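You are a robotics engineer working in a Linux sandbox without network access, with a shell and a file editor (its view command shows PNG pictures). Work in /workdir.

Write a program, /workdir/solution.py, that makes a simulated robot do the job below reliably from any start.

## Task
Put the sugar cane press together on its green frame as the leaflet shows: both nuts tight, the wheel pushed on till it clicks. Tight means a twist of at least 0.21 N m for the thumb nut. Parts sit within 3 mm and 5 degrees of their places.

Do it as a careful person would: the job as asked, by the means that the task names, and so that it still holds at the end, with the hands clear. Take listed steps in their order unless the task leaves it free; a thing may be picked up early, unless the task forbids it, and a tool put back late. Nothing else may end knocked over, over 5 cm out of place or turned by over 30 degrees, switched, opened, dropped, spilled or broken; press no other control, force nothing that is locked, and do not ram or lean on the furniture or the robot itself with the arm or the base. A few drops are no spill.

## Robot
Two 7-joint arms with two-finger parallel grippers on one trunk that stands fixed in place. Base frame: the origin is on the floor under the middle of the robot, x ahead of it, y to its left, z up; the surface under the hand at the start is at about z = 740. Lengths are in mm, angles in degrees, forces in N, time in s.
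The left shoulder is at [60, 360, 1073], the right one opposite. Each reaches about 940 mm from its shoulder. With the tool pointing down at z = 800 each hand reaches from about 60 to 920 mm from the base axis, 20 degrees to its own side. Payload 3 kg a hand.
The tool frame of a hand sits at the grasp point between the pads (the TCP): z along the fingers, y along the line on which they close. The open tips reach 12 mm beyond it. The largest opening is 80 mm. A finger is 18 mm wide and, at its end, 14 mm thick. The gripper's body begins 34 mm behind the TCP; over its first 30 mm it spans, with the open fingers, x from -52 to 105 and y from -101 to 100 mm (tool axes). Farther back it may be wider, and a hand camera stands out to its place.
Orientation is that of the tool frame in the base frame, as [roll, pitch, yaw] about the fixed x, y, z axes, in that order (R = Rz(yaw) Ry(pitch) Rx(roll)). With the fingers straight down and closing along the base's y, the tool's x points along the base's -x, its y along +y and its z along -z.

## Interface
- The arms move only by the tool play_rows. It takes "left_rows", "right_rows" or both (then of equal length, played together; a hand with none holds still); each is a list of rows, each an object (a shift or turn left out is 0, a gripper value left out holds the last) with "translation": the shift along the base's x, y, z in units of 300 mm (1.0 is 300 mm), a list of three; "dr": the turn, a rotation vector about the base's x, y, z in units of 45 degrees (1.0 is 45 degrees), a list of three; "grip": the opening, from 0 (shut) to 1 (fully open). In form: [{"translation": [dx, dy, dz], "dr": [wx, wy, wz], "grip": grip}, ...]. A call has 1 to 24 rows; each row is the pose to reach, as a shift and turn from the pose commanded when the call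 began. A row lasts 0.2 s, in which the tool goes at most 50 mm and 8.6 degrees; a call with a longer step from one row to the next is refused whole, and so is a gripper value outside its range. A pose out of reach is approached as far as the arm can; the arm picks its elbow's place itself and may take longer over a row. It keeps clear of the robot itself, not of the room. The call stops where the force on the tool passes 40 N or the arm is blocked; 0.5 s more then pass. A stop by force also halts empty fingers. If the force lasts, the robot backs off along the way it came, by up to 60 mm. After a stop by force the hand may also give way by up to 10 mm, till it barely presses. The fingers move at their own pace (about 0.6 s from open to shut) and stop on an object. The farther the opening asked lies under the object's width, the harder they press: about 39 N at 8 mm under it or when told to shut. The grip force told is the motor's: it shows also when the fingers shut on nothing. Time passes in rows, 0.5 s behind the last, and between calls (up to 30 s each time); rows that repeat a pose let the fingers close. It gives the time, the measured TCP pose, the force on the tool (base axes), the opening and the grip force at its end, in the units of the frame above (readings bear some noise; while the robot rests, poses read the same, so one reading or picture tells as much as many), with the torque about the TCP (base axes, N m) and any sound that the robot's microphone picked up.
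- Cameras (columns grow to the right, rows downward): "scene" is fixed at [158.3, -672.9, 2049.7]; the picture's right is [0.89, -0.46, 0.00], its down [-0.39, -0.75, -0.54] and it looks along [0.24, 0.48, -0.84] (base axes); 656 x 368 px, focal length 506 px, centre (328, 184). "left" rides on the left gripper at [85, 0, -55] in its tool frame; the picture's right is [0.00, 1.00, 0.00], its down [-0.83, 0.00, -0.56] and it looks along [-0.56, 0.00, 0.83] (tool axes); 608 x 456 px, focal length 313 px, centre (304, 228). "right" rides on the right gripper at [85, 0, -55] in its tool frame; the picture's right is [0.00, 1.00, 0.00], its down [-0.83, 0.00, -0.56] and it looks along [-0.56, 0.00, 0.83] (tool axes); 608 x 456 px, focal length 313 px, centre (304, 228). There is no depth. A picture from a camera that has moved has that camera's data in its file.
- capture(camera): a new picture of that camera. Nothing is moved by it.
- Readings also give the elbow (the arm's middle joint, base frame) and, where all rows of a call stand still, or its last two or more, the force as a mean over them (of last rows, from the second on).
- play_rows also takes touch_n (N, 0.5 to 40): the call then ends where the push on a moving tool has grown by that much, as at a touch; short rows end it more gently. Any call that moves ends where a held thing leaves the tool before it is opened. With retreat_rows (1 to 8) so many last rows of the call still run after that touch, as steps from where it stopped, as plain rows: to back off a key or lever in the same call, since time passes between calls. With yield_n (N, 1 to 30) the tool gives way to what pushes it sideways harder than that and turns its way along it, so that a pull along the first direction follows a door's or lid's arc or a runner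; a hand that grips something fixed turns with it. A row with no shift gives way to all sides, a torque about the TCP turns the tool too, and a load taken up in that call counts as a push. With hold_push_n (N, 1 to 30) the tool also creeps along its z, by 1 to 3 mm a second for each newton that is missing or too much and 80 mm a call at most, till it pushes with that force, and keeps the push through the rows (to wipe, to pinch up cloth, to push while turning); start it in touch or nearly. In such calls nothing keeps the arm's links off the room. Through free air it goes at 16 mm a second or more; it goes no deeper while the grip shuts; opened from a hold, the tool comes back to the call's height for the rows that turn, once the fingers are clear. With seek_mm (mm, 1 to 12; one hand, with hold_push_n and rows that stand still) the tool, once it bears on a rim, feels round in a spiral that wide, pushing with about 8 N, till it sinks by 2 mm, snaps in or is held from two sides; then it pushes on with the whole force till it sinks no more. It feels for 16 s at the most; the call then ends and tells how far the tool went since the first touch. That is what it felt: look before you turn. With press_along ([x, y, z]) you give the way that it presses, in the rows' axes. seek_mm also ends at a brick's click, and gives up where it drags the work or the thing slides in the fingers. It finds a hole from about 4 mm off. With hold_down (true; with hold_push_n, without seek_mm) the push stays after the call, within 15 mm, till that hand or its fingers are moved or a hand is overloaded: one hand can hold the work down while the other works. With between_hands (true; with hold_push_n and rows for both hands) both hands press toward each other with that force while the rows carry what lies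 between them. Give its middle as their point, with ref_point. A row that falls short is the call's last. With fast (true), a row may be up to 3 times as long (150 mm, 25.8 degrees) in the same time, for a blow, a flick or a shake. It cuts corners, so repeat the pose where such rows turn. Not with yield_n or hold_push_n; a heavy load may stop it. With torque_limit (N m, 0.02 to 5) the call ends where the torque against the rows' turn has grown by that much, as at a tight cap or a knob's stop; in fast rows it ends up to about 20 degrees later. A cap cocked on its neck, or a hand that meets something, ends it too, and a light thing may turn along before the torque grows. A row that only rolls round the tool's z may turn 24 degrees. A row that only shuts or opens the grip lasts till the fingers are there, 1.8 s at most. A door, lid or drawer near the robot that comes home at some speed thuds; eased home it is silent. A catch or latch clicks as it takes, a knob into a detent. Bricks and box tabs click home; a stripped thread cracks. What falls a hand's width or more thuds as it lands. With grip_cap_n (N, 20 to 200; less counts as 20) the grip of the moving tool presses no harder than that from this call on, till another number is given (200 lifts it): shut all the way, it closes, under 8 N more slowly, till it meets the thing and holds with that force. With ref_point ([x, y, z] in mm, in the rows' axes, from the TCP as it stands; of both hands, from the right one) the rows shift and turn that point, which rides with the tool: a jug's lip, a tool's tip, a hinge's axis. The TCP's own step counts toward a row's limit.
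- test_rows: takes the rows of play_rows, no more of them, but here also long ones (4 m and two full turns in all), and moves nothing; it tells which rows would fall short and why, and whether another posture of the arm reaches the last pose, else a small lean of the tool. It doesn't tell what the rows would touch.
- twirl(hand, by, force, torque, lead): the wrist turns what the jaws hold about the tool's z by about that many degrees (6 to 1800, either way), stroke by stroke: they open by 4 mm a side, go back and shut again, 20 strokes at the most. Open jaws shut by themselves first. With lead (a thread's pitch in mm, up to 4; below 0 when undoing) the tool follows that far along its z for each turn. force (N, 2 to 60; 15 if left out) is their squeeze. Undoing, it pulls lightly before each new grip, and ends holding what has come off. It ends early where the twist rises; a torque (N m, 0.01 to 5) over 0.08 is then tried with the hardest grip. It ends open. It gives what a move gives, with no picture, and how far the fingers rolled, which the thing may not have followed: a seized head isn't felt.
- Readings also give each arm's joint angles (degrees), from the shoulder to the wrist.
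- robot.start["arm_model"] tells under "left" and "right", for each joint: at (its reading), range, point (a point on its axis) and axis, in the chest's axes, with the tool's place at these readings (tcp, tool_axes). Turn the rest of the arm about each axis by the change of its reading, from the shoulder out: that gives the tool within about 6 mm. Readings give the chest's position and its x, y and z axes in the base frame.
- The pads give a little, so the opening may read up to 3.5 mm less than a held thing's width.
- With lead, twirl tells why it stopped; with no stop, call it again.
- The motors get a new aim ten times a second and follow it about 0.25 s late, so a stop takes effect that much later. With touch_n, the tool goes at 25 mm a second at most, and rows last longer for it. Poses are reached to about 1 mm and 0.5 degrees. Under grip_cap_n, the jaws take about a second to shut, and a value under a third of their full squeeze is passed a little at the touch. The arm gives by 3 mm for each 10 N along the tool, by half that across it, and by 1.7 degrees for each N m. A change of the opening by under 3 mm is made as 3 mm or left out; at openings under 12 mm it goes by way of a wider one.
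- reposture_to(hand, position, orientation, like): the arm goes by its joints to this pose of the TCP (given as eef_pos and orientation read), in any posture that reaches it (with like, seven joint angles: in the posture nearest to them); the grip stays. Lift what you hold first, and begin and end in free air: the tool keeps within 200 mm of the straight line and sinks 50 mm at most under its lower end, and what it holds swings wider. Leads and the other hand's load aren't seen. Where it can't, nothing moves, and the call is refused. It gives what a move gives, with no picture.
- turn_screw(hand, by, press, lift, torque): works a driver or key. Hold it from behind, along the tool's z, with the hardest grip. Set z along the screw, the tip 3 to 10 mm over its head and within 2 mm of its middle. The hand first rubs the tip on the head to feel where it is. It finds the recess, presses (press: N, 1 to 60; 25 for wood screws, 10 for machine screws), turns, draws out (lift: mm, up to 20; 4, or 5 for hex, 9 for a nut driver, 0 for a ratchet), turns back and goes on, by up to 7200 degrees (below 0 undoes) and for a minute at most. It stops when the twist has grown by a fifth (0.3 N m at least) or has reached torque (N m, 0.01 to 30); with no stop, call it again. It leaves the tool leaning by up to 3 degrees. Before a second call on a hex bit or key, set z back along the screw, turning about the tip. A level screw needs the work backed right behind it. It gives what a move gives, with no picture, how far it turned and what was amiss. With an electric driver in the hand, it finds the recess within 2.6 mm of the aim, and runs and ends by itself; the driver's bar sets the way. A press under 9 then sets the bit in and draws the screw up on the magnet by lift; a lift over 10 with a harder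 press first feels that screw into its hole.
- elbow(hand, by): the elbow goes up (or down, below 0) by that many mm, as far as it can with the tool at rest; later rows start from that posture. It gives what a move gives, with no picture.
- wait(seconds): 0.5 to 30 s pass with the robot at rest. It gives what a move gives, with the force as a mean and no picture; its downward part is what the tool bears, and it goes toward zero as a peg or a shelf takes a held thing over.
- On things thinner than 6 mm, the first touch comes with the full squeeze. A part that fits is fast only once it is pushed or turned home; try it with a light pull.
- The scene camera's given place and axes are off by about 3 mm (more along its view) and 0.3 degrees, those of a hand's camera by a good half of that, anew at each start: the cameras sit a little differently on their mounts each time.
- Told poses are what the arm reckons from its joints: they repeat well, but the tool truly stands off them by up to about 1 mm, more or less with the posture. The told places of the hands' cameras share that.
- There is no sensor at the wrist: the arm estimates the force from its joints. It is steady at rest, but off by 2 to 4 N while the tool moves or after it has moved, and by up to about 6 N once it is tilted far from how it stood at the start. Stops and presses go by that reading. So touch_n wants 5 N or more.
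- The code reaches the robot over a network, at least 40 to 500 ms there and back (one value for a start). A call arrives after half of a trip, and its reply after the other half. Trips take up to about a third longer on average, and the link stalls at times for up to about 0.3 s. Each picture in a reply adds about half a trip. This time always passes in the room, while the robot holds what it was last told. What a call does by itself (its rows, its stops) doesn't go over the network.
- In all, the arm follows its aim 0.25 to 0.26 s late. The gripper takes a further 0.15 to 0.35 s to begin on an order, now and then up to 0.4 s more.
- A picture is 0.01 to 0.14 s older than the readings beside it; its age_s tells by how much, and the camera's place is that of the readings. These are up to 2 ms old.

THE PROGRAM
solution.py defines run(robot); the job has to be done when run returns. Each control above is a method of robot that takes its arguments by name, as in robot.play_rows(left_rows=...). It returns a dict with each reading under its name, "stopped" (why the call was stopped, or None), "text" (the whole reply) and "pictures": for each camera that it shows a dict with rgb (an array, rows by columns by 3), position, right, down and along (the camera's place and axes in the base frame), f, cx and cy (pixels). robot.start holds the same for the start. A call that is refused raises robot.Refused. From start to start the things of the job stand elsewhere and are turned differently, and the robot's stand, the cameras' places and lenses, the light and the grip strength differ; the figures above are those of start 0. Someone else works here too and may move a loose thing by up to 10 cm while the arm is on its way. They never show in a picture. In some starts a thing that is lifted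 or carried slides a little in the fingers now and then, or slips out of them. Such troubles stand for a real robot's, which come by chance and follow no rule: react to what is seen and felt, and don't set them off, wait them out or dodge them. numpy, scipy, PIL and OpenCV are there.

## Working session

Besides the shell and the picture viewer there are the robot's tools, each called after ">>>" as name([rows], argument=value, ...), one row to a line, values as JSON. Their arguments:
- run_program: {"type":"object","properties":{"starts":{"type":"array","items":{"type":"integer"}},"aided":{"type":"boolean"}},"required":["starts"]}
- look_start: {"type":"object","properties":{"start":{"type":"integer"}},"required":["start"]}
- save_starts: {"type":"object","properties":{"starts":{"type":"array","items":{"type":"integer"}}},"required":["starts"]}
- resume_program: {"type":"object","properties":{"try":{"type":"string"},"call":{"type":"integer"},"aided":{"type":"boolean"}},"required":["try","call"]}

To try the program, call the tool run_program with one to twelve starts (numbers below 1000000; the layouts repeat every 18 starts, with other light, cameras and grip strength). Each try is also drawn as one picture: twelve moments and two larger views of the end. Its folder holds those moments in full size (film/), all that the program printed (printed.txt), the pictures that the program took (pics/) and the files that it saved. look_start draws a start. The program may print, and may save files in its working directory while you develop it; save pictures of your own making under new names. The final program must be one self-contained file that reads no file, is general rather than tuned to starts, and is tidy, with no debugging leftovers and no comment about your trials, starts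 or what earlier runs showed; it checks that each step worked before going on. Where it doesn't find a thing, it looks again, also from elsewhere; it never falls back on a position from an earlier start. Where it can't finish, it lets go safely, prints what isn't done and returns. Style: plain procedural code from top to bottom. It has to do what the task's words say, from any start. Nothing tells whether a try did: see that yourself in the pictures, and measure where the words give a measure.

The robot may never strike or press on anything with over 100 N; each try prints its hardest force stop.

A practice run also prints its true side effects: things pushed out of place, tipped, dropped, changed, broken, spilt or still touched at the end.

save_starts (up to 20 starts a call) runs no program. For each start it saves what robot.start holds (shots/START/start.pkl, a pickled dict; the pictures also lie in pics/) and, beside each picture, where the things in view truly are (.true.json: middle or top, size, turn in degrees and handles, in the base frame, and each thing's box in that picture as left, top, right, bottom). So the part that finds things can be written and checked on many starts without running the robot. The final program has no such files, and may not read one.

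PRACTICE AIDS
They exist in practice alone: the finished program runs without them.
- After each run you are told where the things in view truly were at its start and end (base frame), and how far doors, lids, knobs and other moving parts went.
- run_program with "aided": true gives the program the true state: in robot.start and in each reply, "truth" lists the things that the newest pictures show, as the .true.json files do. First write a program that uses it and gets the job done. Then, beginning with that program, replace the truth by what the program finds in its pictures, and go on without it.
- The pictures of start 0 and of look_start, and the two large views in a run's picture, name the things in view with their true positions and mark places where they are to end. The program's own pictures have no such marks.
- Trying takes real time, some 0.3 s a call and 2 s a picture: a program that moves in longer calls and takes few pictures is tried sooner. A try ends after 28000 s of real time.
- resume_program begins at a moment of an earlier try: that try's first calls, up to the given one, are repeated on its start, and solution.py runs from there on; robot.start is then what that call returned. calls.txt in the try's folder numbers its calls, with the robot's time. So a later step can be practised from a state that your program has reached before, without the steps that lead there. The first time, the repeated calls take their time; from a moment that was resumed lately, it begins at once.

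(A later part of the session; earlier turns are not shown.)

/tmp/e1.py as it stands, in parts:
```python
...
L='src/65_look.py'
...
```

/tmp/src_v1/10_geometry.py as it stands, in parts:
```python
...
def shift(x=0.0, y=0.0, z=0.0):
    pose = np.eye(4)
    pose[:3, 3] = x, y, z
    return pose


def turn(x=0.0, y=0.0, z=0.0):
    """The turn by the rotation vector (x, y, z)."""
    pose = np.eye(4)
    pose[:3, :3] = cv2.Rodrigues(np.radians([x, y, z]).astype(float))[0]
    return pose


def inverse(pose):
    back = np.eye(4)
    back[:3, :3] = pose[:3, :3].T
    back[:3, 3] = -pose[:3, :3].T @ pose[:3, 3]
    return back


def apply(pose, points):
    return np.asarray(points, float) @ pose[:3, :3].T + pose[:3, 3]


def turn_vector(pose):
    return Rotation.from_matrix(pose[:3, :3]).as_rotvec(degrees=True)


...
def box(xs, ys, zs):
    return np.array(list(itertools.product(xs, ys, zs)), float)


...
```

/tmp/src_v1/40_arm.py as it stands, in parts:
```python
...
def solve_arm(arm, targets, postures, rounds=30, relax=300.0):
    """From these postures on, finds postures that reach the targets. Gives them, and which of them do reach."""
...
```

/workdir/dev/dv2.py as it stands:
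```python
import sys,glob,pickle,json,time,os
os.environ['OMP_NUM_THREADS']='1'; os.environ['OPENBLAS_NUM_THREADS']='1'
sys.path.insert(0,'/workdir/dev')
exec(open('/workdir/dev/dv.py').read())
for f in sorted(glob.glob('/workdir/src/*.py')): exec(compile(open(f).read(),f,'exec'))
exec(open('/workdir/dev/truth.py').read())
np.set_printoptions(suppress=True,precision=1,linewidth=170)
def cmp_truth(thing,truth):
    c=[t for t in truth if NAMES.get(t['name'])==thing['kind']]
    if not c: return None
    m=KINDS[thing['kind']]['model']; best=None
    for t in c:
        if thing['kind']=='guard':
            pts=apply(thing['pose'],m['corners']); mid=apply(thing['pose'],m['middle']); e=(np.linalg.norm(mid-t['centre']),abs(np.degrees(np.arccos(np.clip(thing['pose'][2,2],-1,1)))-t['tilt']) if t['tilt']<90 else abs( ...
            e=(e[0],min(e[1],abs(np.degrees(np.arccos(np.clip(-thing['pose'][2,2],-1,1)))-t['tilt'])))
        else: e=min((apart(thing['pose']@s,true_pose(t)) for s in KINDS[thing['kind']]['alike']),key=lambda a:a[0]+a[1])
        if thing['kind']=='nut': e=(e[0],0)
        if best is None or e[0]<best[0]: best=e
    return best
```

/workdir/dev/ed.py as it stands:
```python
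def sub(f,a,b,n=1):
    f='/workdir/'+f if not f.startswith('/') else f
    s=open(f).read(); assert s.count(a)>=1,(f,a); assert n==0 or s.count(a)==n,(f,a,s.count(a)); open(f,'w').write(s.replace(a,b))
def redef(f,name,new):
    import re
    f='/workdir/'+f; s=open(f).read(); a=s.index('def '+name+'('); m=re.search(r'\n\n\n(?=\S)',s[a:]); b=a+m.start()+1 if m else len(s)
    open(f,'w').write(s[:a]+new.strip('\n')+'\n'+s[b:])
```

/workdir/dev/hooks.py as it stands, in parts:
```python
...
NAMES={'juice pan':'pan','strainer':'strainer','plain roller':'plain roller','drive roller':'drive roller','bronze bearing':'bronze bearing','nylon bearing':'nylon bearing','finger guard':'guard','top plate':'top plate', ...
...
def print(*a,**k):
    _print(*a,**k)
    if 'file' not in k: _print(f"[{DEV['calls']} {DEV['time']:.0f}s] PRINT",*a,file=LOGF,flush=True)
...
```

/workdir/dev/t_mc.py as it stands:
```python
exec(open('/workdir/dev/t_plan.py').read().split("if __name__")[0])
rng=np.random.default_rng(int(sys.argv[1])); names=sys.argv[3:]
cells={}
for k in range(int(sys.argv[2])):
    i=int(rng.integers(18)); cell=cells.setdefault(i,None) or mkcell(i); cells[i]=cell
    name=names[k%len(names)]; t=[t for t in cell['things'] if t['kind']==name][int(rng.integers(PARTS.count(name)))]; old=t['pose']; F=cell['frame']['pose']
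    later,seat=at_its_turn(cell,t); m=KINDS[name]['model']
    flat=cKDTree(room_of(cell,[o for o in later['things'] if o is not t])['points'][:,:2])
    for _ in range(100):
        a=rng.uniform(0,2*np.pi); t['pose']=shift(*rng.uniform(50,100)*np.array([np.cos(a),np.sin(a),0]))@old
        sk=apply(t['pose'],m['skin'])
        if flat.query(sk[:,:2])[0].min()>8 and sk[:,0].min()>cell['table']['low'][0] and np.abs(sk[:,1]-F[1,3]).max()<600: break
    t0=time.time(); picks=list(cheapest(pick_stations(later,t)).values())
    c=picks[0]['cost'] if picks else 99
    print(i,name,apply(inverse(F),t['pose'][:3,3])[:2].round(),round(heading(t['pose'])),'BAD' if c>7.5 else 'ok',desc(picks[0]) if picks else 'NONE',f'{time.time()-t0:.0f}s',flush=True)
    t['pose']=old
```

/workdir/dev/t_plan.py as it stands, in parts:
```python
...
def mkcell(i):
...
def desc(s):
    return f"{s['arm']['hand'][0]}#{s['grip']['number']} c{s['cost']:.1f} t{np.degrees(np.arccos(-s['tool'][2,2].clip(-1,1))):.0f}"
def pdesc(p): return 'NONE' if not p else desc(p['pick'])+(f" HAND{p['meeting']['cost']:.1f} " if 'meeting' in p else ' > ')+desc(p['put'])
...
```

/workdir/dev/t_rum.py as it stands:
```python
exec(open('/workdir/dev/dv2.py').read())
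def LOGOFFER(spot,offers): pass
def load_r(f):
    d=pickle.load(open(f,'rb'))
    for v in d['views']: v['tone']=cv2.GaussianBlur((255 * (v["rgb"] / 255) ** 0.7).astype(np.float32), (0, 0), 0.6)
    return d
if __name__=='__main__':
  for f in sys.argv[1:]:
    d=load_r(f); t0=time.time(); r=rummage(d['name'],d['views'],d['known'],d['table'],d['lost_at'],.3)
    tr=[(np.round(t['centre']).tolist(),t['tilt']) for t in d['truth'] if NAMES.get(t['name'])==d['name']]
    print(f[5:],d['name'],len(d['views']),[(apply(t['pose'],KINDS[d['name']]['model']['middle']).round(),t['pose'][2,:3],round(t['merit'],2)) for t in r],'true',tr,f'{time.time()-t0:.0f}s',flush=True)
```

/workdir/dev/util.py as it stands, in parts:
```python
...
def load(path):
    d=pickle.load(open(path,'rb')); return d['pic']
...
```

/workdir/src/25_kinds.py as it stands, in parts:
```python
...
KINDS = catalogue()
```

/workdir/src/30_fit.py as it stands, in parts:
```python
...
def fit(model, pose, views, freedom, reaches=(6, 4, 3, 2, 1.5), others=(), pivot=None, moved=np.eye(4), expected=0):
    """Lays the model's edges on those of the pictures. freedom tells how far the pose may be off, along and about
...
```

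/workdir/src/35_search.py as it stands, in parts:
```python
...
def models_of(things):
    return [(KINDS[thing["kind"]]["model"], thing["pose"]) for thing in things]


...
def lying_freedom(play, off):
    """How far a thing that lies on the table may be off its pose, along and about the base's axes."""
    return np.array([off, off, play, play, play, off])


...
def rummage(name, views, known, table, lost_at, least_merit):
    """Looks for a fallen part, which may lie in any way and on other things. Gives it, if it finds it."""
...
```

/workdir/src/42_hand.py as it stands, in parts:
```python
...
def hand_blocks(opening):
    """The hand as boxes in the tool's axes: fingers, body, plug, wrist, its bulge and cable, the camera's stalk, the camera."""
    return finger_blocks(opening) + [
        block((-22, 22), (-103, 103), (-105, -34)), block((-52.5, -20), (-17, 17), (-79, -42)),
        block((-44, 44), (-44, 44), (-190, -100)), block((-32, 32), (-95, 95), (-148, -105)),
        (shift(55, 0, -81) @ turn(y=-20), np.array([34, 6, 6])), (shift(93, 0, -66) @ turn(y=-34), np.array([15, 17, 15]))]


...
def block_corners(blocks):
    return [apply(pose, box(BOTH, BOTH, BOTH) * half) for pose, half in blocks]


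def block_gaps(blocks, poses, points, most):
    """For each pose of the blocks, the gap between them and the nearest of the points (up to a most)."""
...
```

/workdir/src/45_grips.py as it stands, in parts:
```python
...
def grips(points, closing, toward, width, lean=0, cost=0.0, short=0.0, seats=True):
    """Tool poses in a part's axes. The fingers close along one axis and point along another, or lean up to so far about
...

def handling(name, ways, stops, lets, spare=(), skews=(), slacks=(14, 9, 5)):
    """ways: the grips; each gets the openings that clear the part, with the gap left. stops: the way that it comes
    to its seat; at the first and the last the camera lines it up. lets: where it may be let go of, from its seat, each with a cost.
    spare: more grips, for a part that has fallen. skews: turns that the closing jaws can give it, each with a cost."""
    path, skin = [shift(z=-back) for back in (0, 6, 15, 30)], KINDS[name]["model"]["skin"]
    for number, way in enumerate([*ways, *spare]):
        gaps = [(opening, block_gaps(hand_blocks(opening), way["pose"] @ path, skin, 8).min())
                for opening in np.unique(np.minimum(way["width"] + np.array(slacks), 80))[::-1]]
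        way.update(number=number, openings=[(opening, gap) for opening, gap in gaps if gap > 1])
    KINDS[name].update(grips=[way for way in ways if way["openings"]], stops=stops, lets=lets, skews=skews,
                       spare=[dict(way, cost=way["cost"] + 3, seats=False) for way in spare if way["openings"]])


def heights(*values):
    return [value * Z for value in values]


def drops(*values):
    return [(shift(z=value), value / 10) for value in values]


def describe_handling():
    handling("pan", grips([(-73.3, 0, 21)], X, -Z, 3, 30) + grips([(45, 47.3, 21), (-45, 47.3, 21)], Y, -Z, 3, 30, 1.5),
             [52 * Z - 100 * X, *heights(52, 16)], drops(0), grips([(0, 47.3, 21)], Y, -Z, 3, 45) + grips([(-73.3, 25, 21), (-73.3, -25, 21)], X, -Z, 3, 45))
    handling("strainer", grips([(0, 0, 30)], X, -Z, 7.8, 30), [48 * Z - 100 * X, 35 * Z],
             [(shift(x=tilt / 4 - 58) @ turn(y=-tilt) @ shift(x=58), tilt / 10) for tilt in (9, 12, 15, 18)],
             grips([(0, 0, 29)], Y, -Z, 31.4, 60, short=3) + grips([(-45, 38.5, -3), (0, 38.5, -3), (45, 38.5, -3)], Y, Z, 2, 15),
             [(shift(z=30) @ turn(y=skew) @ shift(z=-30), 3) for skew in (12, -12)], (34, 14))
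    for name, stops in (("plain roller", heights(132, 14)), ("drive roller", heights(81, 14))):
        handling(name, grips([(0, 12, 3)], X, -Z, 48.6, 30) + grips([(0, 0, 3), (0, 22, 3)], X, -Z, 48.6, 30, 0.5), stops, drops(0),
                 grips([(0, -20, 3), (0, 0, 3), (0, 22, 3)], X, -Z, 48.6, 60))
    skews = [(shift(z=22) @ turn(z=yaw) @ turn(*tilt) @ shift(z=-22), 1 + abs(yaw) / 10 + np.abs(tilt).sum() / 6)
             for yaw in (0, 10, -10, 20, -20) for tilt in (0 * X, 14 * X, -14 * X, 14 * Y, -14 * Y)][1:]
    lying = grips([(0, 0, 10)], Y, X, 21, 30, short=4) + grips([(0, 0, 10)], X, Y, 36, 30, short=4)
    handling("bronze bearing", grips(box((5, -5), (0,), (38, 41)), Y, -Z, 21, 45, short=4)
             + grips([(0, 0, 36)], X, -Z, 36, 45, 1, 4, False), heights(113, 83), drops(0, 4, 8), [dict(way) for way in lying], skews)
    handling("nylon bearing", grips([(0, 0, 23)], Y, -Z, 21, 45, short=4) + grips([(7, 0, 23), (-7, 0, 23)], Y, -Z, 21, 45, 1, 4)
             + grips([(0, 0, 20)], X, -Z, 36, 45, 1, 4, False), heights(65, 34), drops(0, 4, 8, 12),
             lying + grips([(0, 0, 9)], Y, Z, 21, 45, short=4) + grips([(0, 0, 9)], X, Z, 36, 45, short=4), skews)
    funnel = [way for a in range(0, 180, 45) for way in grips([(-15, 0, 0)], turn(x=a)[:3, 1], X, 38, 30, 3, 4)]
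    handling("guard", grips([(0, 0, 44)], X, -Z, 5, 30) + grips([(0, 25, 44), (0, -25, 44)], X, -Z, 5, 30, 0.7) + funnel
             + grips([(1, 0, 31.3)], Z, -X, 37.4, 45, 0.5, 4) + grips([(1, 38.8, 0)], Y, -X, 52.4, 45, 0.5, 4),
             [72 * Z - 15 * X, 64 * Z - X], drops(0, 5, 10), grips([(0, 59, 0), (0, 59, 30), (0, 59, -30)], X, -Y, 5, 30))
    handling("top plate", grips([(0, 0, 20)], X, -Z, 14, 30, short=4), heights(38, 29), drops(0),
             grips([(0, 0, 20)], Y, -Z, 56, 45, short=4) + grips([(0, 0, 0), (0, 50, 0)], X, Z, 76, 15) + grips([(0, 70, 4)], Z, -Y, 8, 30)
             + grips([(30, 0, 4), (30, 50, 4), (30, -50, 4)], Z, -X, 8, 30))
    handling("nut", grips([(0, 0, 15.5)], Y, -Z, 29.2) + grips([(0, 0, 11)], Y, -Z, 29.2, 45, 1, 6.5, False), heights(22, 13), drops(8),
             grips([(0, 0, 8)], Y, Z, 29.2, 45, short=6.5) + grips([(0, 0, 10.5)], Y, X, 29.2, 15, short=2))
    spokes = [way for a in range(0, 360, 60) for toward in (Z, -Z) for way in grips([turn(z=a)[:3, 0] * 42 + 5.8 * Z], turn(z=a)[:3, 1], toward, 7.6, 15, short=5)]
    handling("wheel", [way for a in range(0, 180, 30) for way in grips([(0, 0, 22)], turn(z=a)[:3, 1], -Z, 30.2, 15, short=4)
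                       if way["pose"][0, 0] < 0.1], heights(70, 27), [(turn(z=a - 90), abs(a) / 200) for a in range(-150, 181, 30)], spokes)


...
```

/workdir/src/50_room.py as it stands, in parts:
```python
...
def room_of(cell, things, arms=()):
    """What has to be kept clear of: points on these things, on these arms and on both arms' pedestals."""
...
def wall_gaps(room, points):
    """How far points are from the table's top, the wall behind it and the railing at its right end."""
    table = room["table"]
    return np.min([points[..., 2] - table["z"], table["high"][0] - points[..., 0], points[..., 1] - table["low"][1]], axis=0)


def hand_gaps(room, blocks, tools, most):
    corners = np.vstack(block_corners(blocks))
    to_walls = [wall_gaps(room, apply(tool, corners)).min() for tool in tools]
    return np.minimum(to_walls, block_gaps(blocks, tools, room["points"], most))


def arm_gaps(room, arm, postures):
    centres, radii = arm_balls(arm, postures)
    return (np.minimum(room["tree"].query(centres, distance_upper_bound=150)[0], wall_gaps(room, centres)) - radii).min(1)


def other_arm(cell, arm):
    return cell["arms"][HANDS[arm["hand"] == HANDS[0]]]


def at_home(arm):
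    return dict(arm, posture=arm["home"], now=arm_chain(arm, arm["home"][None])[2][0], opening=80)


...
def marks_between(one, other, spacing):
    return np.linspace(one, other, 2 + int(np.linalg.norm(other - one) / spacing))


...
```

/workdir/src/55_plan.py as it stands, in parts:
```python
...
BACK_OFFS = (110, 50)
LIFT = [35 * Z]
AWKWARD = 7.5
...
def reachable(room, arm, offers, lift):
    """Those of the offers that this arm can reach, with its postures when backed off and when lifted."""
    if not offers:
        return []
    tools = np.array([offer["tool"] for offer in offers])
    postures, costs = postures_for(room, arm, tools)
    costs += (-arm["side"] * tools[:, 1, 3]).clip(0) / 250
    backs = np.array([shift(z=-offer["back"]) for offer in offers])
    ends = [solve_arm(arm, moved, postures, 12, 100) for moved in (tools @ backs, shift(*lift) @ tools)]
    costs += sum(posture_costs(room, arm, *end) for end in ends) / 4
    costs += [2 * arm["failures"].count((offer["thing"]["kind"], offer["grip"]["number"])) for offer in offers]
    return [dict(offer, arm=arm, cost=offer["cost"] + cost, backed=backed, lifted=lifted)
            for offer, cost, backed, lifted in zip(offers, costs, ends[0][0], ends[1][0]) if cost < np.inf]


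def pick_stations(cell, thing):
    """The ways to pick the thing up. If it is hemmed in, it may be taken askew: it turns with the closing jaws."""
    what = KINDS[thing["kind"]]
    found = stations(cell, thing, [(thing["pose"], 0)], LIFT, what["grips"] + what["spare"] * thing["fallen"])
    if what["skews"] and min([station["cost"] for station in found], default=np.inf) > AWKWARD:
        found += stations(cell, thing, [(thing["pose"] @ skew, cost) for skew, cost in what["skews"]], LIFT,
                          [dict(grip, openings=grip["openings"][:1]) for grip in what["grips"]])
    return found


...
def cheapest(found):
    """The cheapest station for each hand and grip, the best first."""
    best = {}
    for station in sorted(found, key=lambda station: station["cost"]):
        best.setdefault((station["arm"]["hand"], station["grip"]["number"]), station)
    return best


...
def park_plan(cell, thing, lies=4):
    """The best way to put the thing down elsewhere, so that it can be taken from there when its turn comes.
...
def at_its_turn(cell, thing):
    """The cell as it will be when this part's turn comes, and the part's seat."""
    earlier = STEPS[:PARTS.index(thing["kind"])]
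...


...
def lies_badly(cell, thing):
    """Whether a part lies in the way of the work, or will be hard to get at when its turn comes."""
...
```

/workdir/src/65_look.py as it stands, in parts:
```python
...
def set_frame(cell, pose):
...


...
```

View /tmp/a.png

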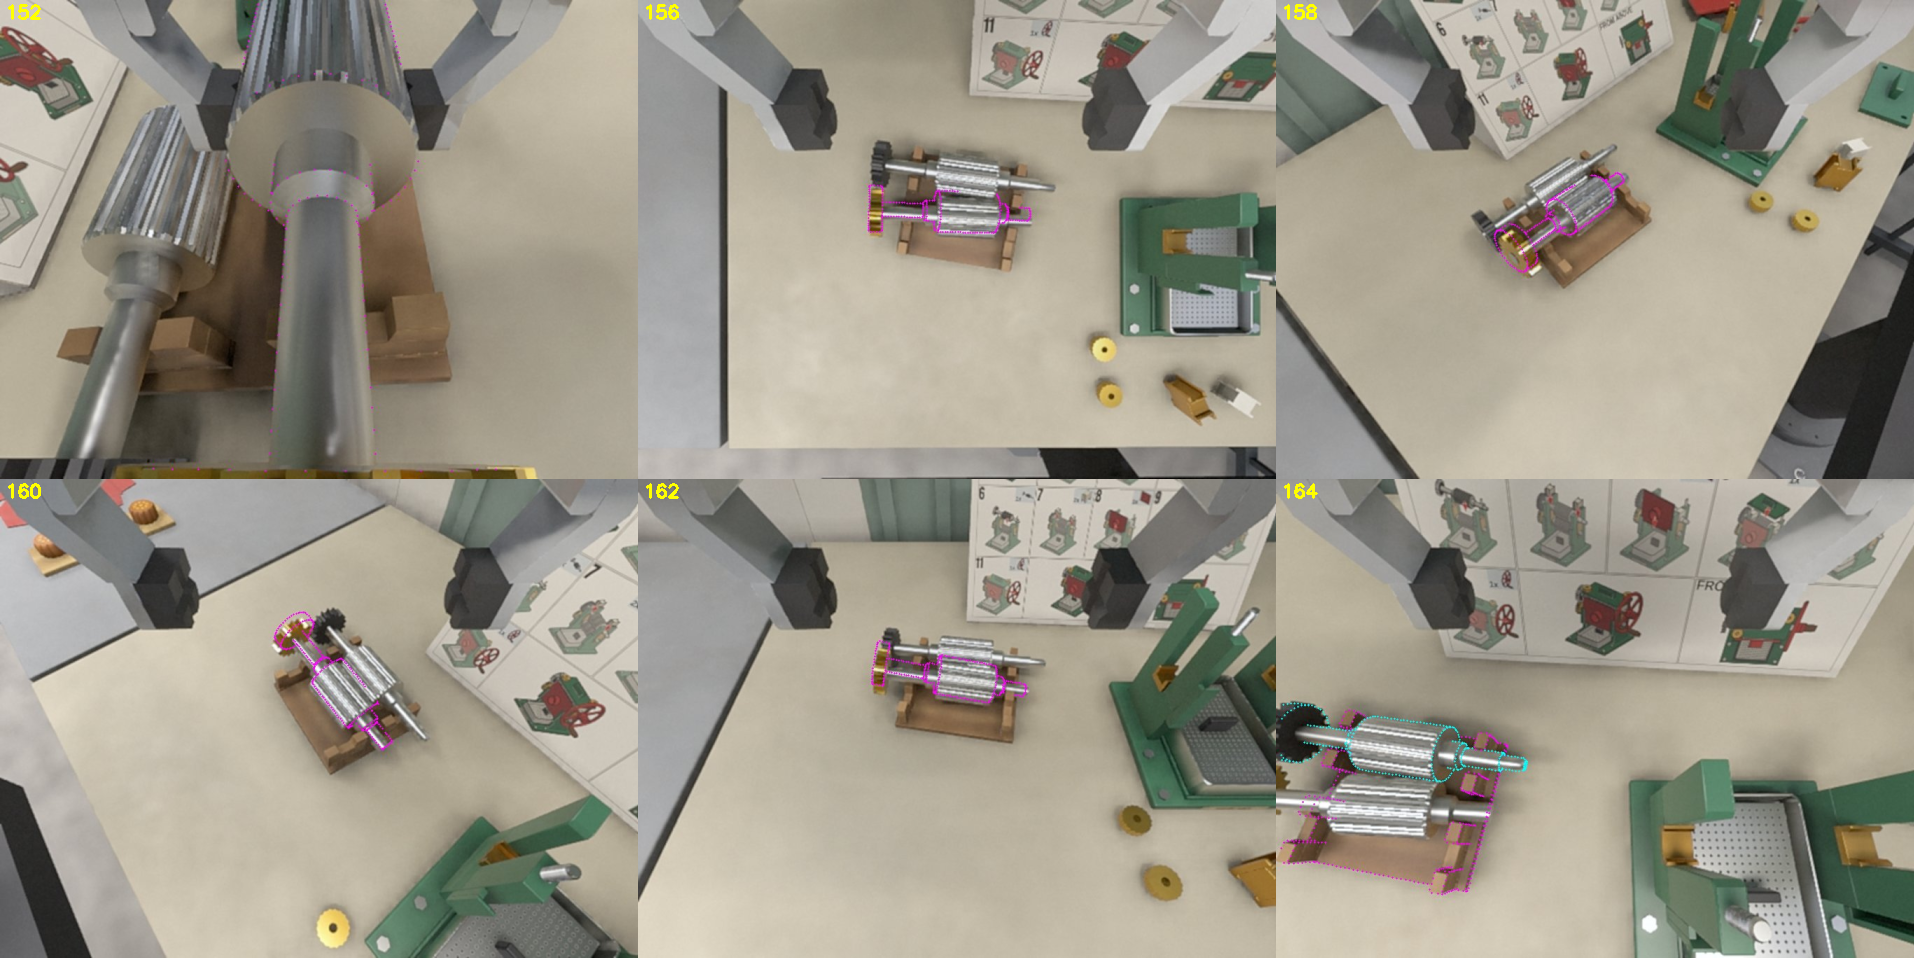

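```bash
cd /workdir && cat > /tmp/t.py <<'E'
exec(open('/workdir/dev/t_rum.py').read().split("if __name__")[0])
OF=[]
def LOGOFFER(spot,offers): OF.extend(offers)
for f in ('runs/023_start56/r162.pkl','runs/023_start56/r171.pkl'):
    d=load_r(f); OF.clear(); r=rummage(d['name'],d['views'],d['known'],d['table'],d['lost_at'],.3)
    t=[t for t in d['truth'] if NAMES.get(t['name'])==d['name']][0]; print(t)
    m=KINDS[d['name']]['model']
    for o in sorted(OF,key=lambda o:np.linalg.norm(apply(o['pose'],m['middle'])-t['centre']))[:8]: print(apply(o['pose'],m['middle'])-t['centre'],o['pose'][:3,1].round(2).tolist(),round(o['merit'],2))
    print('best',[(apply(o['pose'],m['middle'])-t['centre'],o['pose'][:3,1].round(2).tolist(),round(o['merit'],2)) for o in r])
    P=r[0]['pose'] if r else max(OF,key=lambda o:o['merit'])['pose']
    for vs in (d['views'][:4],):
      for dx in (-9,-6,-3,0,3):
        for rz in (-4,0,4):
          p,s=fit(m,P,vs,lying_freedom(10,10),(6,4,3,2,1.5),models_of(d['known']),None,shift(dx)@turn(z=rz)); print(dx,rz,apply(p,m['middle'])-t['centre'],p[:3,1].round(2).tolist(),round(s,2))
E
python /tmp/t.py; cat /tmp/mc1.txt | grep -c .; grep BAD /tmp/mc1.txt
```

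```text
{'name': 'plain roller', 'centre': [545.0, 294.0, 779.0], 'size': [50.0, 51.0, 192.0], 'yaw': -172.0, 'tilt': 99, 'foot_top_z': [730.0, 828.0]}
[ 3.1  1.1 -1.1] [-0.01, 1.0, 0.07] 0.42
[3.1 0.7 1.7] [0.01, 1.0, 0.05] 0.42
[3.1 0.7 1.7] [0.01, 1.0, 0.05] 0.42
[3.1 0.7 1.7] [0.01, 1.0, 0.05] 0.42
[3.4 0.5 1. ] [0.01, 1.0, 0.05] 0.44
[3.4 0.5 1. ] [0.01, 1.0, 0.05] 0.44
[3.4 0.5 1. ] [0.01, 1.0, 0.05] 0.44
[3.3 0.4 1.4] [0.01, 1.0, 0.03] 0.44
best [(array([ 2. ,  2. , -2.4]), [0.02, 0.99, 0.16], np.float64(0.5))]
-9 -4 [-6.6  1.5 -1.8] [0.1, 0.98, 0.15] 0.34
-9 0 [-7.1  1.7 -0.3] [0.06, 0.99, 0.14] 0.36
-9 4 [-4.9  1.6 -4.1] [-0.02, 0.99, 0.13] 0.33
-6 -4 [-0.5  1.9 -5.7] [0.08, 0.98, 0.2] 0.44
-6 0 [-0.2  1.5 -0.6] [0.04, 0.99, 0.16] 0.52
-6 4 [-1.7  1.5 -5.3] [-0.04, 0.99, 0.12] 0.35
-3 -4 [-0.1  1.5 -0.8] [0.04, 0.99, 0.16] 0.53
-3 0 [-0.1  1.5 -0.8] [0.04, 0.99, 0.16] 0.53
-3 4 [ 1.1  1.7 -2.3] [0.03, 0.98, 0.17] 0.5
0 -4 [-0.   1.5 -1.1] [0.05, 0.99, 0.16] 0.53
0 0 [ 0.   1.5 -0.9] [0.04, 0.99, 0.16] 0.53
0 4 [ 3.6  1.5 -3.2] [0.0, 0.99, 0.16] 0.46
3 -4 [ 5.3  1.1 -2.6] [0.11, 0.98, 0.15] 0.41
3 0 [ 3.7  1.5 -3.4] [0.0, 0.99, 0.16] 0.46
3 4 [ 4.1  1.4 -2.7] [0.0, 0.99, 0.14] 0.43
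{'name': 'plain roller', 'centre': [545.0, 294.0, 779.0], 'size': [50.0, 51.0, 192.0], 'yaw': -172.0, 'tilt': 99, 'foot_top_z': [730.0, 828.0]}
[ 2.6  0.3 -1.2] [0.05, 1.0, -0.05] 0.23
[ 2.6  0.3 -1.2] [0.05, 1.0, -0.05] 0.23
[ 2.6  0.3 -1.2] [0.05, 1.0, -0.05] 0.23
[1.4 2.8 0.5] [0.01, 0.95, 0.3] 0.36
[ 3.4  0.1 -0.4] [0.0, 1.0, 0.01] 0.39
[ 3.4  0.1 -0.4] [0.0, 1.0, 0.01] 0.39
[ 3.4  0.1 -0.4] [0.0, 1.0, 0.01] 0.39
[ 2.3  2.7 -0.2] [0.03, 0.96, 0.28] 0.35
best [(array([5.8, 1.9, 1.7]), [0.02, 0.97, 0.25], np.float64(0.4))]
-9 -4 [-0.4  2.  -5.1] [0.08, 0.98, 0.2] 0.44
-9 0 [-0.1  1.4 -0.7] [0.04, 0.99, 0.16] 0.53
-9 4 [-0.1  1.5 -0.8] [0.04, 0.99, 0.17] 0.53
-6 -4 [2.8 1.  0.1] [0.06, 0.97, 0.22] 0.4
-6 0 [-0.1  1.5 -0.8] [0.04, 0.99, 0.16] 0.53
-6 4 [ 1.8  1.4 -3. ] [0.02, 0.98, 0.18] 0.5
-3 -4 [4.8 0.9 0.1] [0.11, 0.97, 0.22] 0.4
-3 0 [ 4.2  0.9 -0.2] [0.04, 0.97, 0.23] 0.41
-3 4 [ 3.6  1.4 -3.1] [0.0, 0.99, 0.16] 0.46
0 -4 [5.3 0.8 1. ] [0.1, 0.97, 0.21] 0.41
0 0 [5.3 0.6 1.1] [0.02, 0.98, 0.22] 0.38
0 4 [7.9 1.1 0. ] [-0.0, 0.98, 0.21] 0.39
3 -4 [5.9 0.7 0.4] [0.09, 0.97, 0.22] 0.39
3 0 [8.2 0.3 4.9] [0.04, 0.98, 0.18] 0.39
3 4 [8.  1.1 0.2] [-0.0, 0.98, 0.21] 0.39
55
12 bronze bearing [92. -2.] 37 BAD l#24 c8.6 t0 5s
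12 nut [ 95. 126.] 0 BAD NONE 1s
```

```bash
cd /workdir && cat > /tmp/t.py <<'E'
exec(open('/workdir/dev/t_plan.py').read().split("if __name__")[0])
for i in range(18):
    cell=mkcell(i); t=[t for t in cell['things'] if t['kind']=='guard'][0]; L=inverse(cell['frame']['pose'])@t['pose']
    bad=lies_badly(cell,t); s=''
    if bad:
        picks=list(cheapest(pick_stations(cell,t)).values()); p=park_plan(cell,t)
        s=f"{len(picks)} {[desc(x) for x in picks[:30]]} {pdesc(p)} up {p['put']['place'][2,:3] if p else ''}"
    print(i,L[:3,3].round(),'up',L[2,:3],bad,s,flush=True)
E
python /tmp/t.py; grep -c . /tmp/mc1.txt; grep BAD /tmp/mc1.txt
```

```text
0 [ 87. -29.  23.] up [1. 0. 0.] True 1 ['l#95 c4.5 t15'] l#95 c4.5 t15 > l#95 c15.2 t15 up [1. 0. 0.]
1 [ 161. -176.   21.] up [ 1. -0. -0.] False 
2 [ 171. -311.   24.] up [ 1.   0.1 -0.1] False 
3 [ 220. -428.   23.] up [ 1.  0. -0.] False 
4 [  96. -231.   22.] up [ 1.  0. -0.] False 
5 [ 277. -395.   22.] up [ 1.  0. -0.] False 
6 [ 180. -440.   19.] up [-1.   0.3 -0. ] False 
7 [ 184. -141.   20.] up [ 1. -0.  0.] False 
8 [ 180. -262.   51.] up [-0.  -0.1  1. ] False 
9 [ 190. -284.   33.] up [0.9 0.  0.4] False 
10 [  60. -140.   22.] up [ 1. -0. -0.] False 
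11 [ 229. -416.   21.] up [ 1.  0. -0.] False 
12 [ 234. -335.   22.] up [1.  0.1 0. ] False 
13 [ 245. -311.   22.] up [ 1.  -0.1 -0.1] False 
14 [  90. -321.   59.] up [ 0.1 -0.   1. ] False 
15 [   6. -145.   25.] up [ 1. -0. -0.] False 
16 [ -29. -135.   58.] up [-0.  -0.1  1. ] True 24 ['r#2 c1.7 t7', 'r#1 c1.8 t22', 'r#8 c1.9 t22', 'r#12 c2.0 t7', 'r#13 c2.2 t8', 'r#11 c2.2 t22', 'r#3 c2.2 t8', 'r#0 c2.2 t37', 'r#18 c2.3 t22', 'r#21 c2.3 t22', 'r#28 c2.4 t22', 'r#9 c2.5 t37', 'r#10 c2.6 t37', 'r#20 c2.6 t37', 'r#19 c2.6 t37', 'r#29 c3.1 t37', 'l#3 c4.4 t8', 'l#86 c4.4 t75', 'l#13 c4.6 t8', 'l#2 c4.9 t7', 'r#14 c5.1 t23', 'l#14 c7.4 t23', 'l#6 c8.9 t8', 'r#6 c9.0 t8'] r#2 c1.7 t7 > r#2 c7.5 t0 up [0. 0. 1.]
17 [  78. -118.   25.] up [ 1. -0.  0.] False 
203
12 bronze bearing [92. -2.] 37 BAD l#24 c8.6 t0 5s
12 nut [ 95. 126.] 0 BAD NONE 1s
10 nut [152.  -8.] 16 BAD NONE 1s
```

```bash
cd /workdir && cat > dev/why.py <<'E'
exec(open('/workdir/dev/t_plan.py').read().split("if __name__")[0])
def why(cell,t,skews=[np.eye(4)],least=-4):
  what=KINDS[t['kind']]; others=[o for o in cell['things'] if o is not t]; room=room_of(cell,others); rows=[]
  for g in what['grips']+what['spare']*t['fallen']:
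   for same in what['alike']:
    for sk in skews:
      tool=t['pose']@sk@same@g['pose']; gaps={}
      if tool[2,2]>.1: continue
      B=hand_blocks(g['openings'][-1][0]); path=[tool@shift(z=-b) for b in (0,20,50)]
      w=wall_gaps(room,apply(tool,np.vstack(block_corners(B)))).min()
      if w<3: gaps['table']=round(w)
      for o in others:
        gp=block_gaps(B,path,apply(o['pose'],KINDS[o['kind']]['model']['skin']),10).min()
        if gp<3: gaps[o['kind'][:6]]=round(gp)
      if min(gaps.values(),default=9)>least:
        res=[]
        for a in cell['arms'].values():
            seeds=np.array([(0,0,0,110,b,70,r) for b in (0,70,-70) for r in (-130,-45,40)],float)
            q,ok=solve_arm(a,np.repeat(tool[None],len(seeds),0),seeds); ag=arm_gaps(room,a,q)
            res.append(round(ag[ok].max()) if ok.any() else None)
        rows.append((min(min(gaps.values(),default=9),max([r for r in res if r is not None],default=-99)),f"#{g['number']} sk{turn_vector(sk).round()} x{tool[:3,0].round(2)} z{tool[:3,2].round(2)} {gaps} arms{res}"))
  for r in sorted(rows,key=lambda r:-r[0])[:14]: print(r[1])
E
cat > /tmp/t.py <<'E'
exec(open('/workdir/dev/why.py').read())
for i,xy in ((10,(152,-8)),(12,(95,126))):
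    cell=mkcell(i); t=[t for t in cell['things'] if t['kind']=='nut'][0]; t['pose']=cell['frame']['pose']@shift(*xy); later,seat=at_its_turn(cell,t)
    print(i,[(o['kind'],apply(inverse(cell['frame']['pose']),o['pose'][:3,3]).round().tolist()) for o in later['things'] if o['kind'] in('nut','wheel','rest','stand','leaflet')]); why(later,t); print(); why(later,t,[shift(z=11)@turn(*a)@shift(z=-11) for a in (14*X,-14*X,14*Y,-14*Y)],0)
E
python /tmp/t.py; grep -c . /tmp/mc1.txt; grep BAD /tmp/mc1.txt
```

```text
10 [('leaflet', [292.0, -25.0, 0.0]), ('wheel', [-59.0, -326.0, -1.0]), ('stand', [84.0, -329.0, -1.0]), ('rest', [59.0, 304.0, 1.0]), ('nut', [152.0, -8.0, 0.0]), ('nut', [107.0, 77.0, 0.0])]
#6 sk[0. 0. 0.] x[-1.   0.   0.3] z[-0.3 -0.  -1. ] {'table': 3, 'leafle': -2} arms[33, None]
#13 sk[0. 0. 0.] x[-1.   0.   0.3] z[-0.3 -0.  -1. ] {'table': 3, 'leafle': -2} arms[33, None]
#6 sk[0. 0. 0.] x[-0.8 -0.5  0.3] z[-0.2 -0.1 -1. ] {'table': 3, 'leafle': -3} arms[35, None]
#13 sk[0. 0. 0.] x[-0.8 -0.5  0.3] z[-0.2 -0.1 -1. ] {'table': 3, 'leafle': -3} arms[35, None]
#5 sk[0. 0. 0.] x[-1.  0.  0.] z[-0. -0. -1.] {} arms[-10, -10]
#5 sk[0. 0. 0.] x[-0.9 -0.5  0. ] z[-0. -0. -1.] {} arms[-10, -11]
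#12 sk[0. 0. 0.] x[-1.  0.  0.] z[-0. -0. -1.] {} arms[-10, -10]
#12 sk[0. 0. 0.] x[-0.9 -0.5  0. ] z[-0. -0. -1.] {} arms[-10, -11]
#0 sk[0. 0. 0.] x[-1.  0.  0.] z[-0. -0. -1.] {'table': 3} arms[-12, -11]
#0 sk[0. 0. 0.] x[-0.9 -0.5  0. ] z[-0. -0. -1.] {'table': 3} arms[-11, -12]
#1 sk[0. 0. 0.] x[-1.  0.  0.] z[-0. -0. -1.] {'table': 3} arms[-12, -11]
#1 sk[0. 0. 0.] x[-0.9 -0.5  0. ] z[-0. -0. -1.] {'table': 3} arms[-11, -12]
#6 sk[0. 0. 0.] x[0.8 0.5 0.3] z[ 0.2  0.1 -1. ] {'table': 3, 'leafle': 3, 'top pl': 2} arms[-51, -39]
#13 sk[0. 0. 0.] x[0.8 0.5 0.3] z[ 0.2  0.1 -1. ] {'table': 3, 'leafle': 3, 'top pl': 2} arms[-51, -39]

#4 sk[ 0. 14.  0.] x[-0.9 -0.5 -0.1] z[-0.   0.1 -1. ] {'table': 1} arms[-17, -3]
#11 sk[ 0. 14.  0.] x[-0.9 -0.5 -0.1] z[-0.   0.1 -1. ] {'table': 1} arms[-17, -3]
#6 sk[  0. -14.   0.] x[-0.9 -0.5  0.1] z[ 0.  -0.1 -1. ] {'table': 1} arms[-5, -17]
#13 sk[  0. -14.   0.] x[-0.9 -0.5  0.1] z[ 0.  -0.1 -1. ] {'table': 1} arms[-5, -17]
#6 sk[  0. -14.   0.] x[-1.  0.  0.] z[-0. -0. -1.] {} arms[-6, -6]
#13 sk[  0. -14.   0.] x[-1.  0.  0.] z[-0. -0. -1.] {} arms[-6, -6]
#4 sk[ 0. 14.  0.] x[-1.  0. -0.] z[ 0. -0. -1.] {} arms[-13, -14]
#11 sk[ 0. 14.  0.] x[-1.  0. -0.] z[ 0. -0. -1.] {} arms[-13, -14]
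#7 sk[ 0. 14.  0.] x[1.  0.  0.3] z[ 0.3 -0.  -1. ] {'table': 3} arms[-46, -45]
#14 sk[ 0. 14.  0.] x[1.  0.  0.3] z[ 0.3 -0.  -1. ] {'table': 3} arms[-46, -45]
#5 sk[  0. -14.   0.] x[1.  0.  0.2] z[ 0.2 -0.  -1. ] {'table': 3, 'leafle': 1} arms[-51, -51]
#12 sk[  0. -14.   0.] x[1.  0.  0.2] z[ 0.2 -0.  -1. ] {'table': 3, 'leafle': 1} arms[-51, -51]
12 [('leaflet', [263.0, 12.0, 1.0]), ('wheel', [15.0, -321.0, -1.0]), ('stand', [161.0, -319.0, -0.0]), ('rest', [60.0, 315.0, 1.0]), ('nut', [95.0, 126.0, -0.0]), ('nut', [21.0, 167.0, 0.0])]
#6 sk[0. 0. 0.] x[-0.8  0.5  0.3] z[-0.2  0.1 -1. ] {'table': 2} arms[6, None]
#13 sk[0. 0. 0.] x[-0.8  0.5  0.3] z[-0.2  0.1 -1. ] {'table': 2} arms[6, None]
#4 sk[0. 0. 0.] x[ 0.5  0.8 -0.3] z[-0.1 -0.2 -1. ] {'table': 2, 'leafle': -3} arms[28, None]
#4 sk[0. 0. 0.] x[ 0.   1.  -0.3] z[-0.  -0.3 -1. ] {'table': 2, 'leafle': -3} arms[17, None]
#6 sk[0. 0. 0.] x[-1.   0.   0.3] z[-0.3  0.  -1. ] {'table': 2, 'plain ': -3, 'drive ': -3} arms[18, None]
#6 sk[0. 0. 0.] x[-0.5 -0.8  0.3] z[-0.1 -0.2 -1. ] {'table': 2, 'frame': -2, 'leafle': -3} arms[24, None]
#6 sk[0. 0. 0.] x[-0.  -1.   0.3] z[-0.  -0.3 -1. ] {'table': 2, 'leafle': -3} arms[15, None]
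#11 sk[0. 0. 0.] x[ 0.5  0.8 -0.3] z[-0.1 -0.2 -1. ] {'table': 2, 'leafle': -3} arms[28, None]
#11 sk[0. 0. 0.] x[ 0.   1.  -0.3] z[-0.  -0.3 -1. ] {'table': 2, 'leafle': -3} arms[17, None]
#13 sk[0. 0. 0.] x[-1.   0.   0.3] z[-0.3  0.  -1. ] {'table': 2, 'plain ': -3, 'drive ': -3} arms[18, None]
#13 sk[0. 0. 0.] x[-0.5 -0.8  0.3] z[-0.1 -0.2 -1. ] {'table': 2, 'frame': -2, 'leafle': -3} arms[24, None]
#13 sk[0. 0. 0.] x[-0.  -1.   0.3] z[-0.  -0.3 -1. ] {'table': 2, 'leafle': -3} arms[15, None]
#5 sk[0. 0. 0.] x[ 0.9  0.5 -0. ] z[-0. -0. -1.] {} arms[-5, None]
#12 sk[0. 0. 0.] x[ 0.9  0.5 -0. ] z[-0. -0. -1.] {} arms[-5, None]

#4 sk[  0. -14.   0.] x[ 1. -0. -0.] z[-0. -0. -1.] {'leafle': 1} arms[-4, None]
#11 sk[  0. -14.   0.] x[ 1. -0. -0.] z[-0. -0. -1.] {'leafle': 1} arms[-4, None]
#6 sk[ 0. 14.  0.] x[ 1. -0.  0.] z[ 0. -0. -1.] {} arms[-7, None]
#13 sk[ 0. 14.  0.] x[ 1. -0.  0.] z[ 0. -0. -1.] {} arms[-7, None]
#6 sk[ 0. 14.  0.] x[-0.9  0.   0.5] z[-0.5  0.  -0.9] {'table': 1} arms[None, None]
#8 sk[  0. -14.   0.] x[-0.9  0.   0.5] z[-0.5  0.  -0.9] {'table': 1} arms[None, None]
#13 sk[ 0. 14.  0.] x[-0.9  0.   0.5] z[-0.5  0.  -0.9] {'table': 1} arms[None, None]
#15 sk[  0. -14.   0.] x[-0.9  0.   0.5] z[-0.5  0.  -0.9] {'table': 1} arms[None, None]
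244
12 bronze bearing [92. -2.] 37 BAD l#24 c8.6 t0 5s
12 nut [ 95. 126.] 0 BAD NONE 1s
10 nut [152.  -8.] 16 BAD NONE 1s
1 nut [82. 12.] 15 BAD NONE 1s
```

```bash
cd /workdir && pkill -f t_mc.py; python - <<'E'
exec(open('dev/ed.py').read())
f='src/45_grips.py'
sub(f,'''    spare: more grips, for a part that has fallen. skews: turns that the closing jaws can give it, each with a cost."""''',
'''    spare: more grips, for a part that has fallen or is hemmed in. skews: how far the hand may then stand askew
    about its x and z, since the closing jaws turn the part."""''')
sub(f,'spare=(), skews=(), slacks','spare=(), skews=((0,), (0,)), slacks')
sub(f,'stops=stops, lets=lets, skews=skews,','stops=stops, lets=lets, skews=box(skews[0], (0,), skews[1]),')
sub(f,'[(shift(z=30) @ turn(y=skew) @ shift(z=-30), 3) for skew in (12, -12)], (34, 14))','((0, 12, -12), (0,)), (34, 14))')
sub(f,'''grips([(0, -20, 3), (0, 0, 3), (0, 22, 3)], X, -Z, 48.6, 60))''','''grips([(0, -20, 3), (0, 0, 3), (0, 22, 3)], X, -Z, 48.6, 60) + grips([(0, 0, 25.5)], Y, -Z, 70))''')
sub(f,'''    skews = [(shift(z=22) @ turn(z=yaw) @ turn(*tilt) @ shift(z=-22), 1 + abs(yaw) / 10 + np.abs(tilt).sum() / 6)
             for yaw in (0, 10, -10, 20, -20) for tilt in (0 * X, 14 * X, -14 * X, 14 * Y, -14 * Y)][1:]
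    lying = grips([(0, 0, 10)], Y, X, 21, 30, short=4) + grips([(0, 0, 10)], X, Y, 36, 30, short=4)
''','''    skews = (0, 14, -14), (0, 10, -10, 20, -20)
''')
sub(f,'heights(113, 83), drops(0, 4, 8), [dict(way) for way in lying], skews)','heights(113, 83), drops(0, 4, 8), spare_bearing_grips(38), skews)')
sub(f,'             lying + grips([(0, 0, 9)], Y, Z, 21, 45, short=4)','             spare_bearing_grips(22) + grips([(0, 0, 9)], Y, Z, 21, 45, short=4)')
sub(f,'''def describe_handling():''','''def spare_bearing_grips(height):
    return (grips([(0, 0, 10)], Y, X, 21, 30, short=4) + grips([(0, 0, 10)], X, Y, 36, 30, short=4)
            + grips([(0, 0, height)], Y, -Z, 21, 38, short=4) + grips([(0, 0, height - 2)], X, -Z, 36, 38, short=4))


def describe_handling():''')
sub(f,'''grips([(0, 0, 10.5)], Y, X, 29.2, 15, short=2))''','''grips([(0, 0, 10.5)], Y, X, 29.2, 15, short=2)
             + grips([(0, 0, 11)], Y, -Z, 29.2, 23, short=6.5), ((0, 7, -7, 14, -14), (0, 15)))''')
f='src/55_plan.py'
redef(f,'stations','''
def stations(cell, thing, places, stops, ways, skews=(0 * X,)):
    """The ways in which a hand can hold the thing at one of these places (pose, cost), by one of these grips.
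    Open, it comes or leaves along its fingers; shut, it comes or leaves by the stops, which are shifts in the base frame."""
    what, others = KINDS[thing["kind"]], [other for other in cell["things"] if other is not thing]
    room, offers, around = room_of(cell, others), [], []
    lifts = [shift(*lift) for leg in zip(stops, [*stops[1:], 0.1 * stops[-1]]) for lift in marks_between(*leg, 30)]
    for place, _ in places:
        near = room["tree"].query_ball_point(place[:3, 3], what["model"]["radius"] + 220)
        around.append(dict(room, points=room["points"][near]))
    for grip, skew in itertools.product({grip["number"]: grip for grip in ways}.values(), skews):
        openings = grip["openings"][:1 if skew.any() else None]
        shut, opened = hand_blocks(grip["width"]), [hand_blocks(opening) for opening, _ in openings]
        for ((place, cost), near), same in itertools.product(zip(places, around), what["alike"]):
            tool = place @ same @ grip["pose"] @ turn(*skew)
            if tool[2, 2] > 0.1 or hand_gaps(near, opened[-1], [tool], 1)[0] < 0.5:
                continue
            gap = hand_gaps(near, shut, lifts @ tool, 10).min()
            path, best = [tool @ shift(z=-back) for back in (0, 20, 50)], (np.inf, 0)
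            for blocks, (opening, own_gap) in zip(opened, openings):
                if gap > 0.5 and 3 / own_gap + 4 / gap < best[0]:
                    least = min(gap, hand_gaps(near, blocks, path, 10).min())
                    best = min(best, (3 / own_gap + 4 / least if least > 0.5 else np.inf, opening))
            if best[0] < np.inf:
                roomy = hand_gaps(near, opened[0], [tool @ shift(z=-back) for back in (70, 90, 110)], 5).min() > 3
                offers += [dict(thing=thing, grip=grip, place=place, same=same, tool=tool, opening=best[1], back=back,
                                cost=cost + grip["cost"] / 2 + np.abs(skew).sum() / 5 + best[0] + 50 / back) for back in BACK_OFFS[not roomy:]]
    offers, found = sorted(offers, key=lambda offer: offer["cost"]), []
    while offers and not found:
        found = [station for arm in cell["arms"].values()
                 for station in reachable(room_of(cell, others, [at_home(other_arm(cell, arm))]), arm, offers[:500], stops[0])]
        offers = offers[500:2500]
    return found
''')
sub(f,'''    if not offers:
        return []
    tools''','''    tools''')
redef(f,'pick_stations','''
def pick_stations(cell, thing):
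    """The ways to pick the thing up; if there is no easy one, also by its spare grips and with the hand askew."""
    what, places = KINDS[thing["kind"]], [(thing["pose"], 0)]
    found = stations(cell, thing, places, LIFT, what["grips"] + what["spare"] * thing["fallen"])
    if min([station["cost"] for station in found], default=np.inf) > AWKWARD:
        found += stations(cell, thing, places, LIFT, what["grips"] + what["spare"], what["skews"])
    return found
''')
E
cat > /tmp/t.py <<'E'
exec(open('/workdir/dev/why.py').read())
print({k:(len(v['grips']),len(v['spare'])) for k,v in KINDS.items() if 'grips' in v}, KINDS['plain roller']['spare'][-1])
def show(cell,t):
    t0=time.time(); print([desc(s) for s in list(cheapest(pick_stations(cell,t)).values())[:6]],round(time.time()-t0), pdesc(park_plan(cell,t)),round(time.time()-t0),flush=True)
for i,xy in ((10,(152,-8)),(12,(95,126)),(1,(82,12))):
    cell=mkcell(i); t=[t for t in cell['things'] if t['kind']=='nut'][0]; t['pose']=cell['frame']['pose']@shift(*xy); later,seat=at_its_turn(cell,t); show(later,t)
cell=mkcell(3)
for n in (45,248):
  d=pickle.load(open(f'/workdir/runs/023_start57/h{n:03d}.pkl','rb'))
  th=d['things']; cell.update(things=th,frame=th[0]); set_frame(cell,th[0]['pose']); F=th[0]['pose']
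  show(cell,[t for t in th if t['kind']=='nylon bearing' and t.get('lies_badly')][0])
E
python /tmp/t.py
```

```text
{'pan': (28, 33), 'strainer': (10, 22), 'plain roller': (20, 24), 'drive roller': (20, 24), 'bronze bearing': (70, 44), 'nylon bearing': (56, 72), 'guard': (68, 30), 'top plate': (6, 56), 'nut': (16, 28), 'wheel': (12, 54)} {'pose': array([[ 1. ,  0. ,  0. ,  0. ],
       [ 0. , -1. ,  0. ,  0. ],
       [ 0. ,  0. , -1. , 25.5],
       [ 0. ,  0. ,  0. ,  1. ]]), 'width': 70, 'cost': 3.0, 'seats': False, 'number': 85, 'openings': [(np.int64(80), np.float64(1.1999999999999993)), (np.int64(79), np.float64(1.1999999999999993)), (np.int64(75), np.float64(1.1999999999999993))]}
['r#42 c5.0 t7', 'r#38 c5.0 t7', 'l#42 c5.1 t7', 'l#38 c5.1 t7', 'r#5 c10.6 t7', 'r#12 c10.6 t7'] 5 r#5 c10.6 t7 > r#5 c7.3 t0 16
['l#41 c8.7 t8', 'l#37 c8.7 t8', 'l#38 c9.2 t7', 'l#42 c9.2 t7'] 5 l#41 c8.7 t8 > l#41 c8.5 t8 18
['l#3 c7.1 t30', 'l#10 c7.1 t30', 'r#3 c8.2 t30', 'r#10 c8.2 t30'] 1 l#3 c7.1 t30 > l#3 c10.2 t30 7
['r#1 c7.5 t30', 'r#8 c7.5 t30', 'r#5 c7.6 t30', 'r#12 c7.6 t30', 'r#15 c8.1 t30', 'r#36 c8.1 t30'] 5 r#1 c7.5 t30 > r#1 c7.2 t30 19
['r#1 c7.4 t30', 'r#8 c7.4 t30', 'r#12 c7.4 t30', 'r#5 c7.4 t30', 'r#36 c7.9 t30', 'r#15 c7.9 t30'] 7 r#1 c7.4 t30 > r#1 c6.7 t30 22
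```

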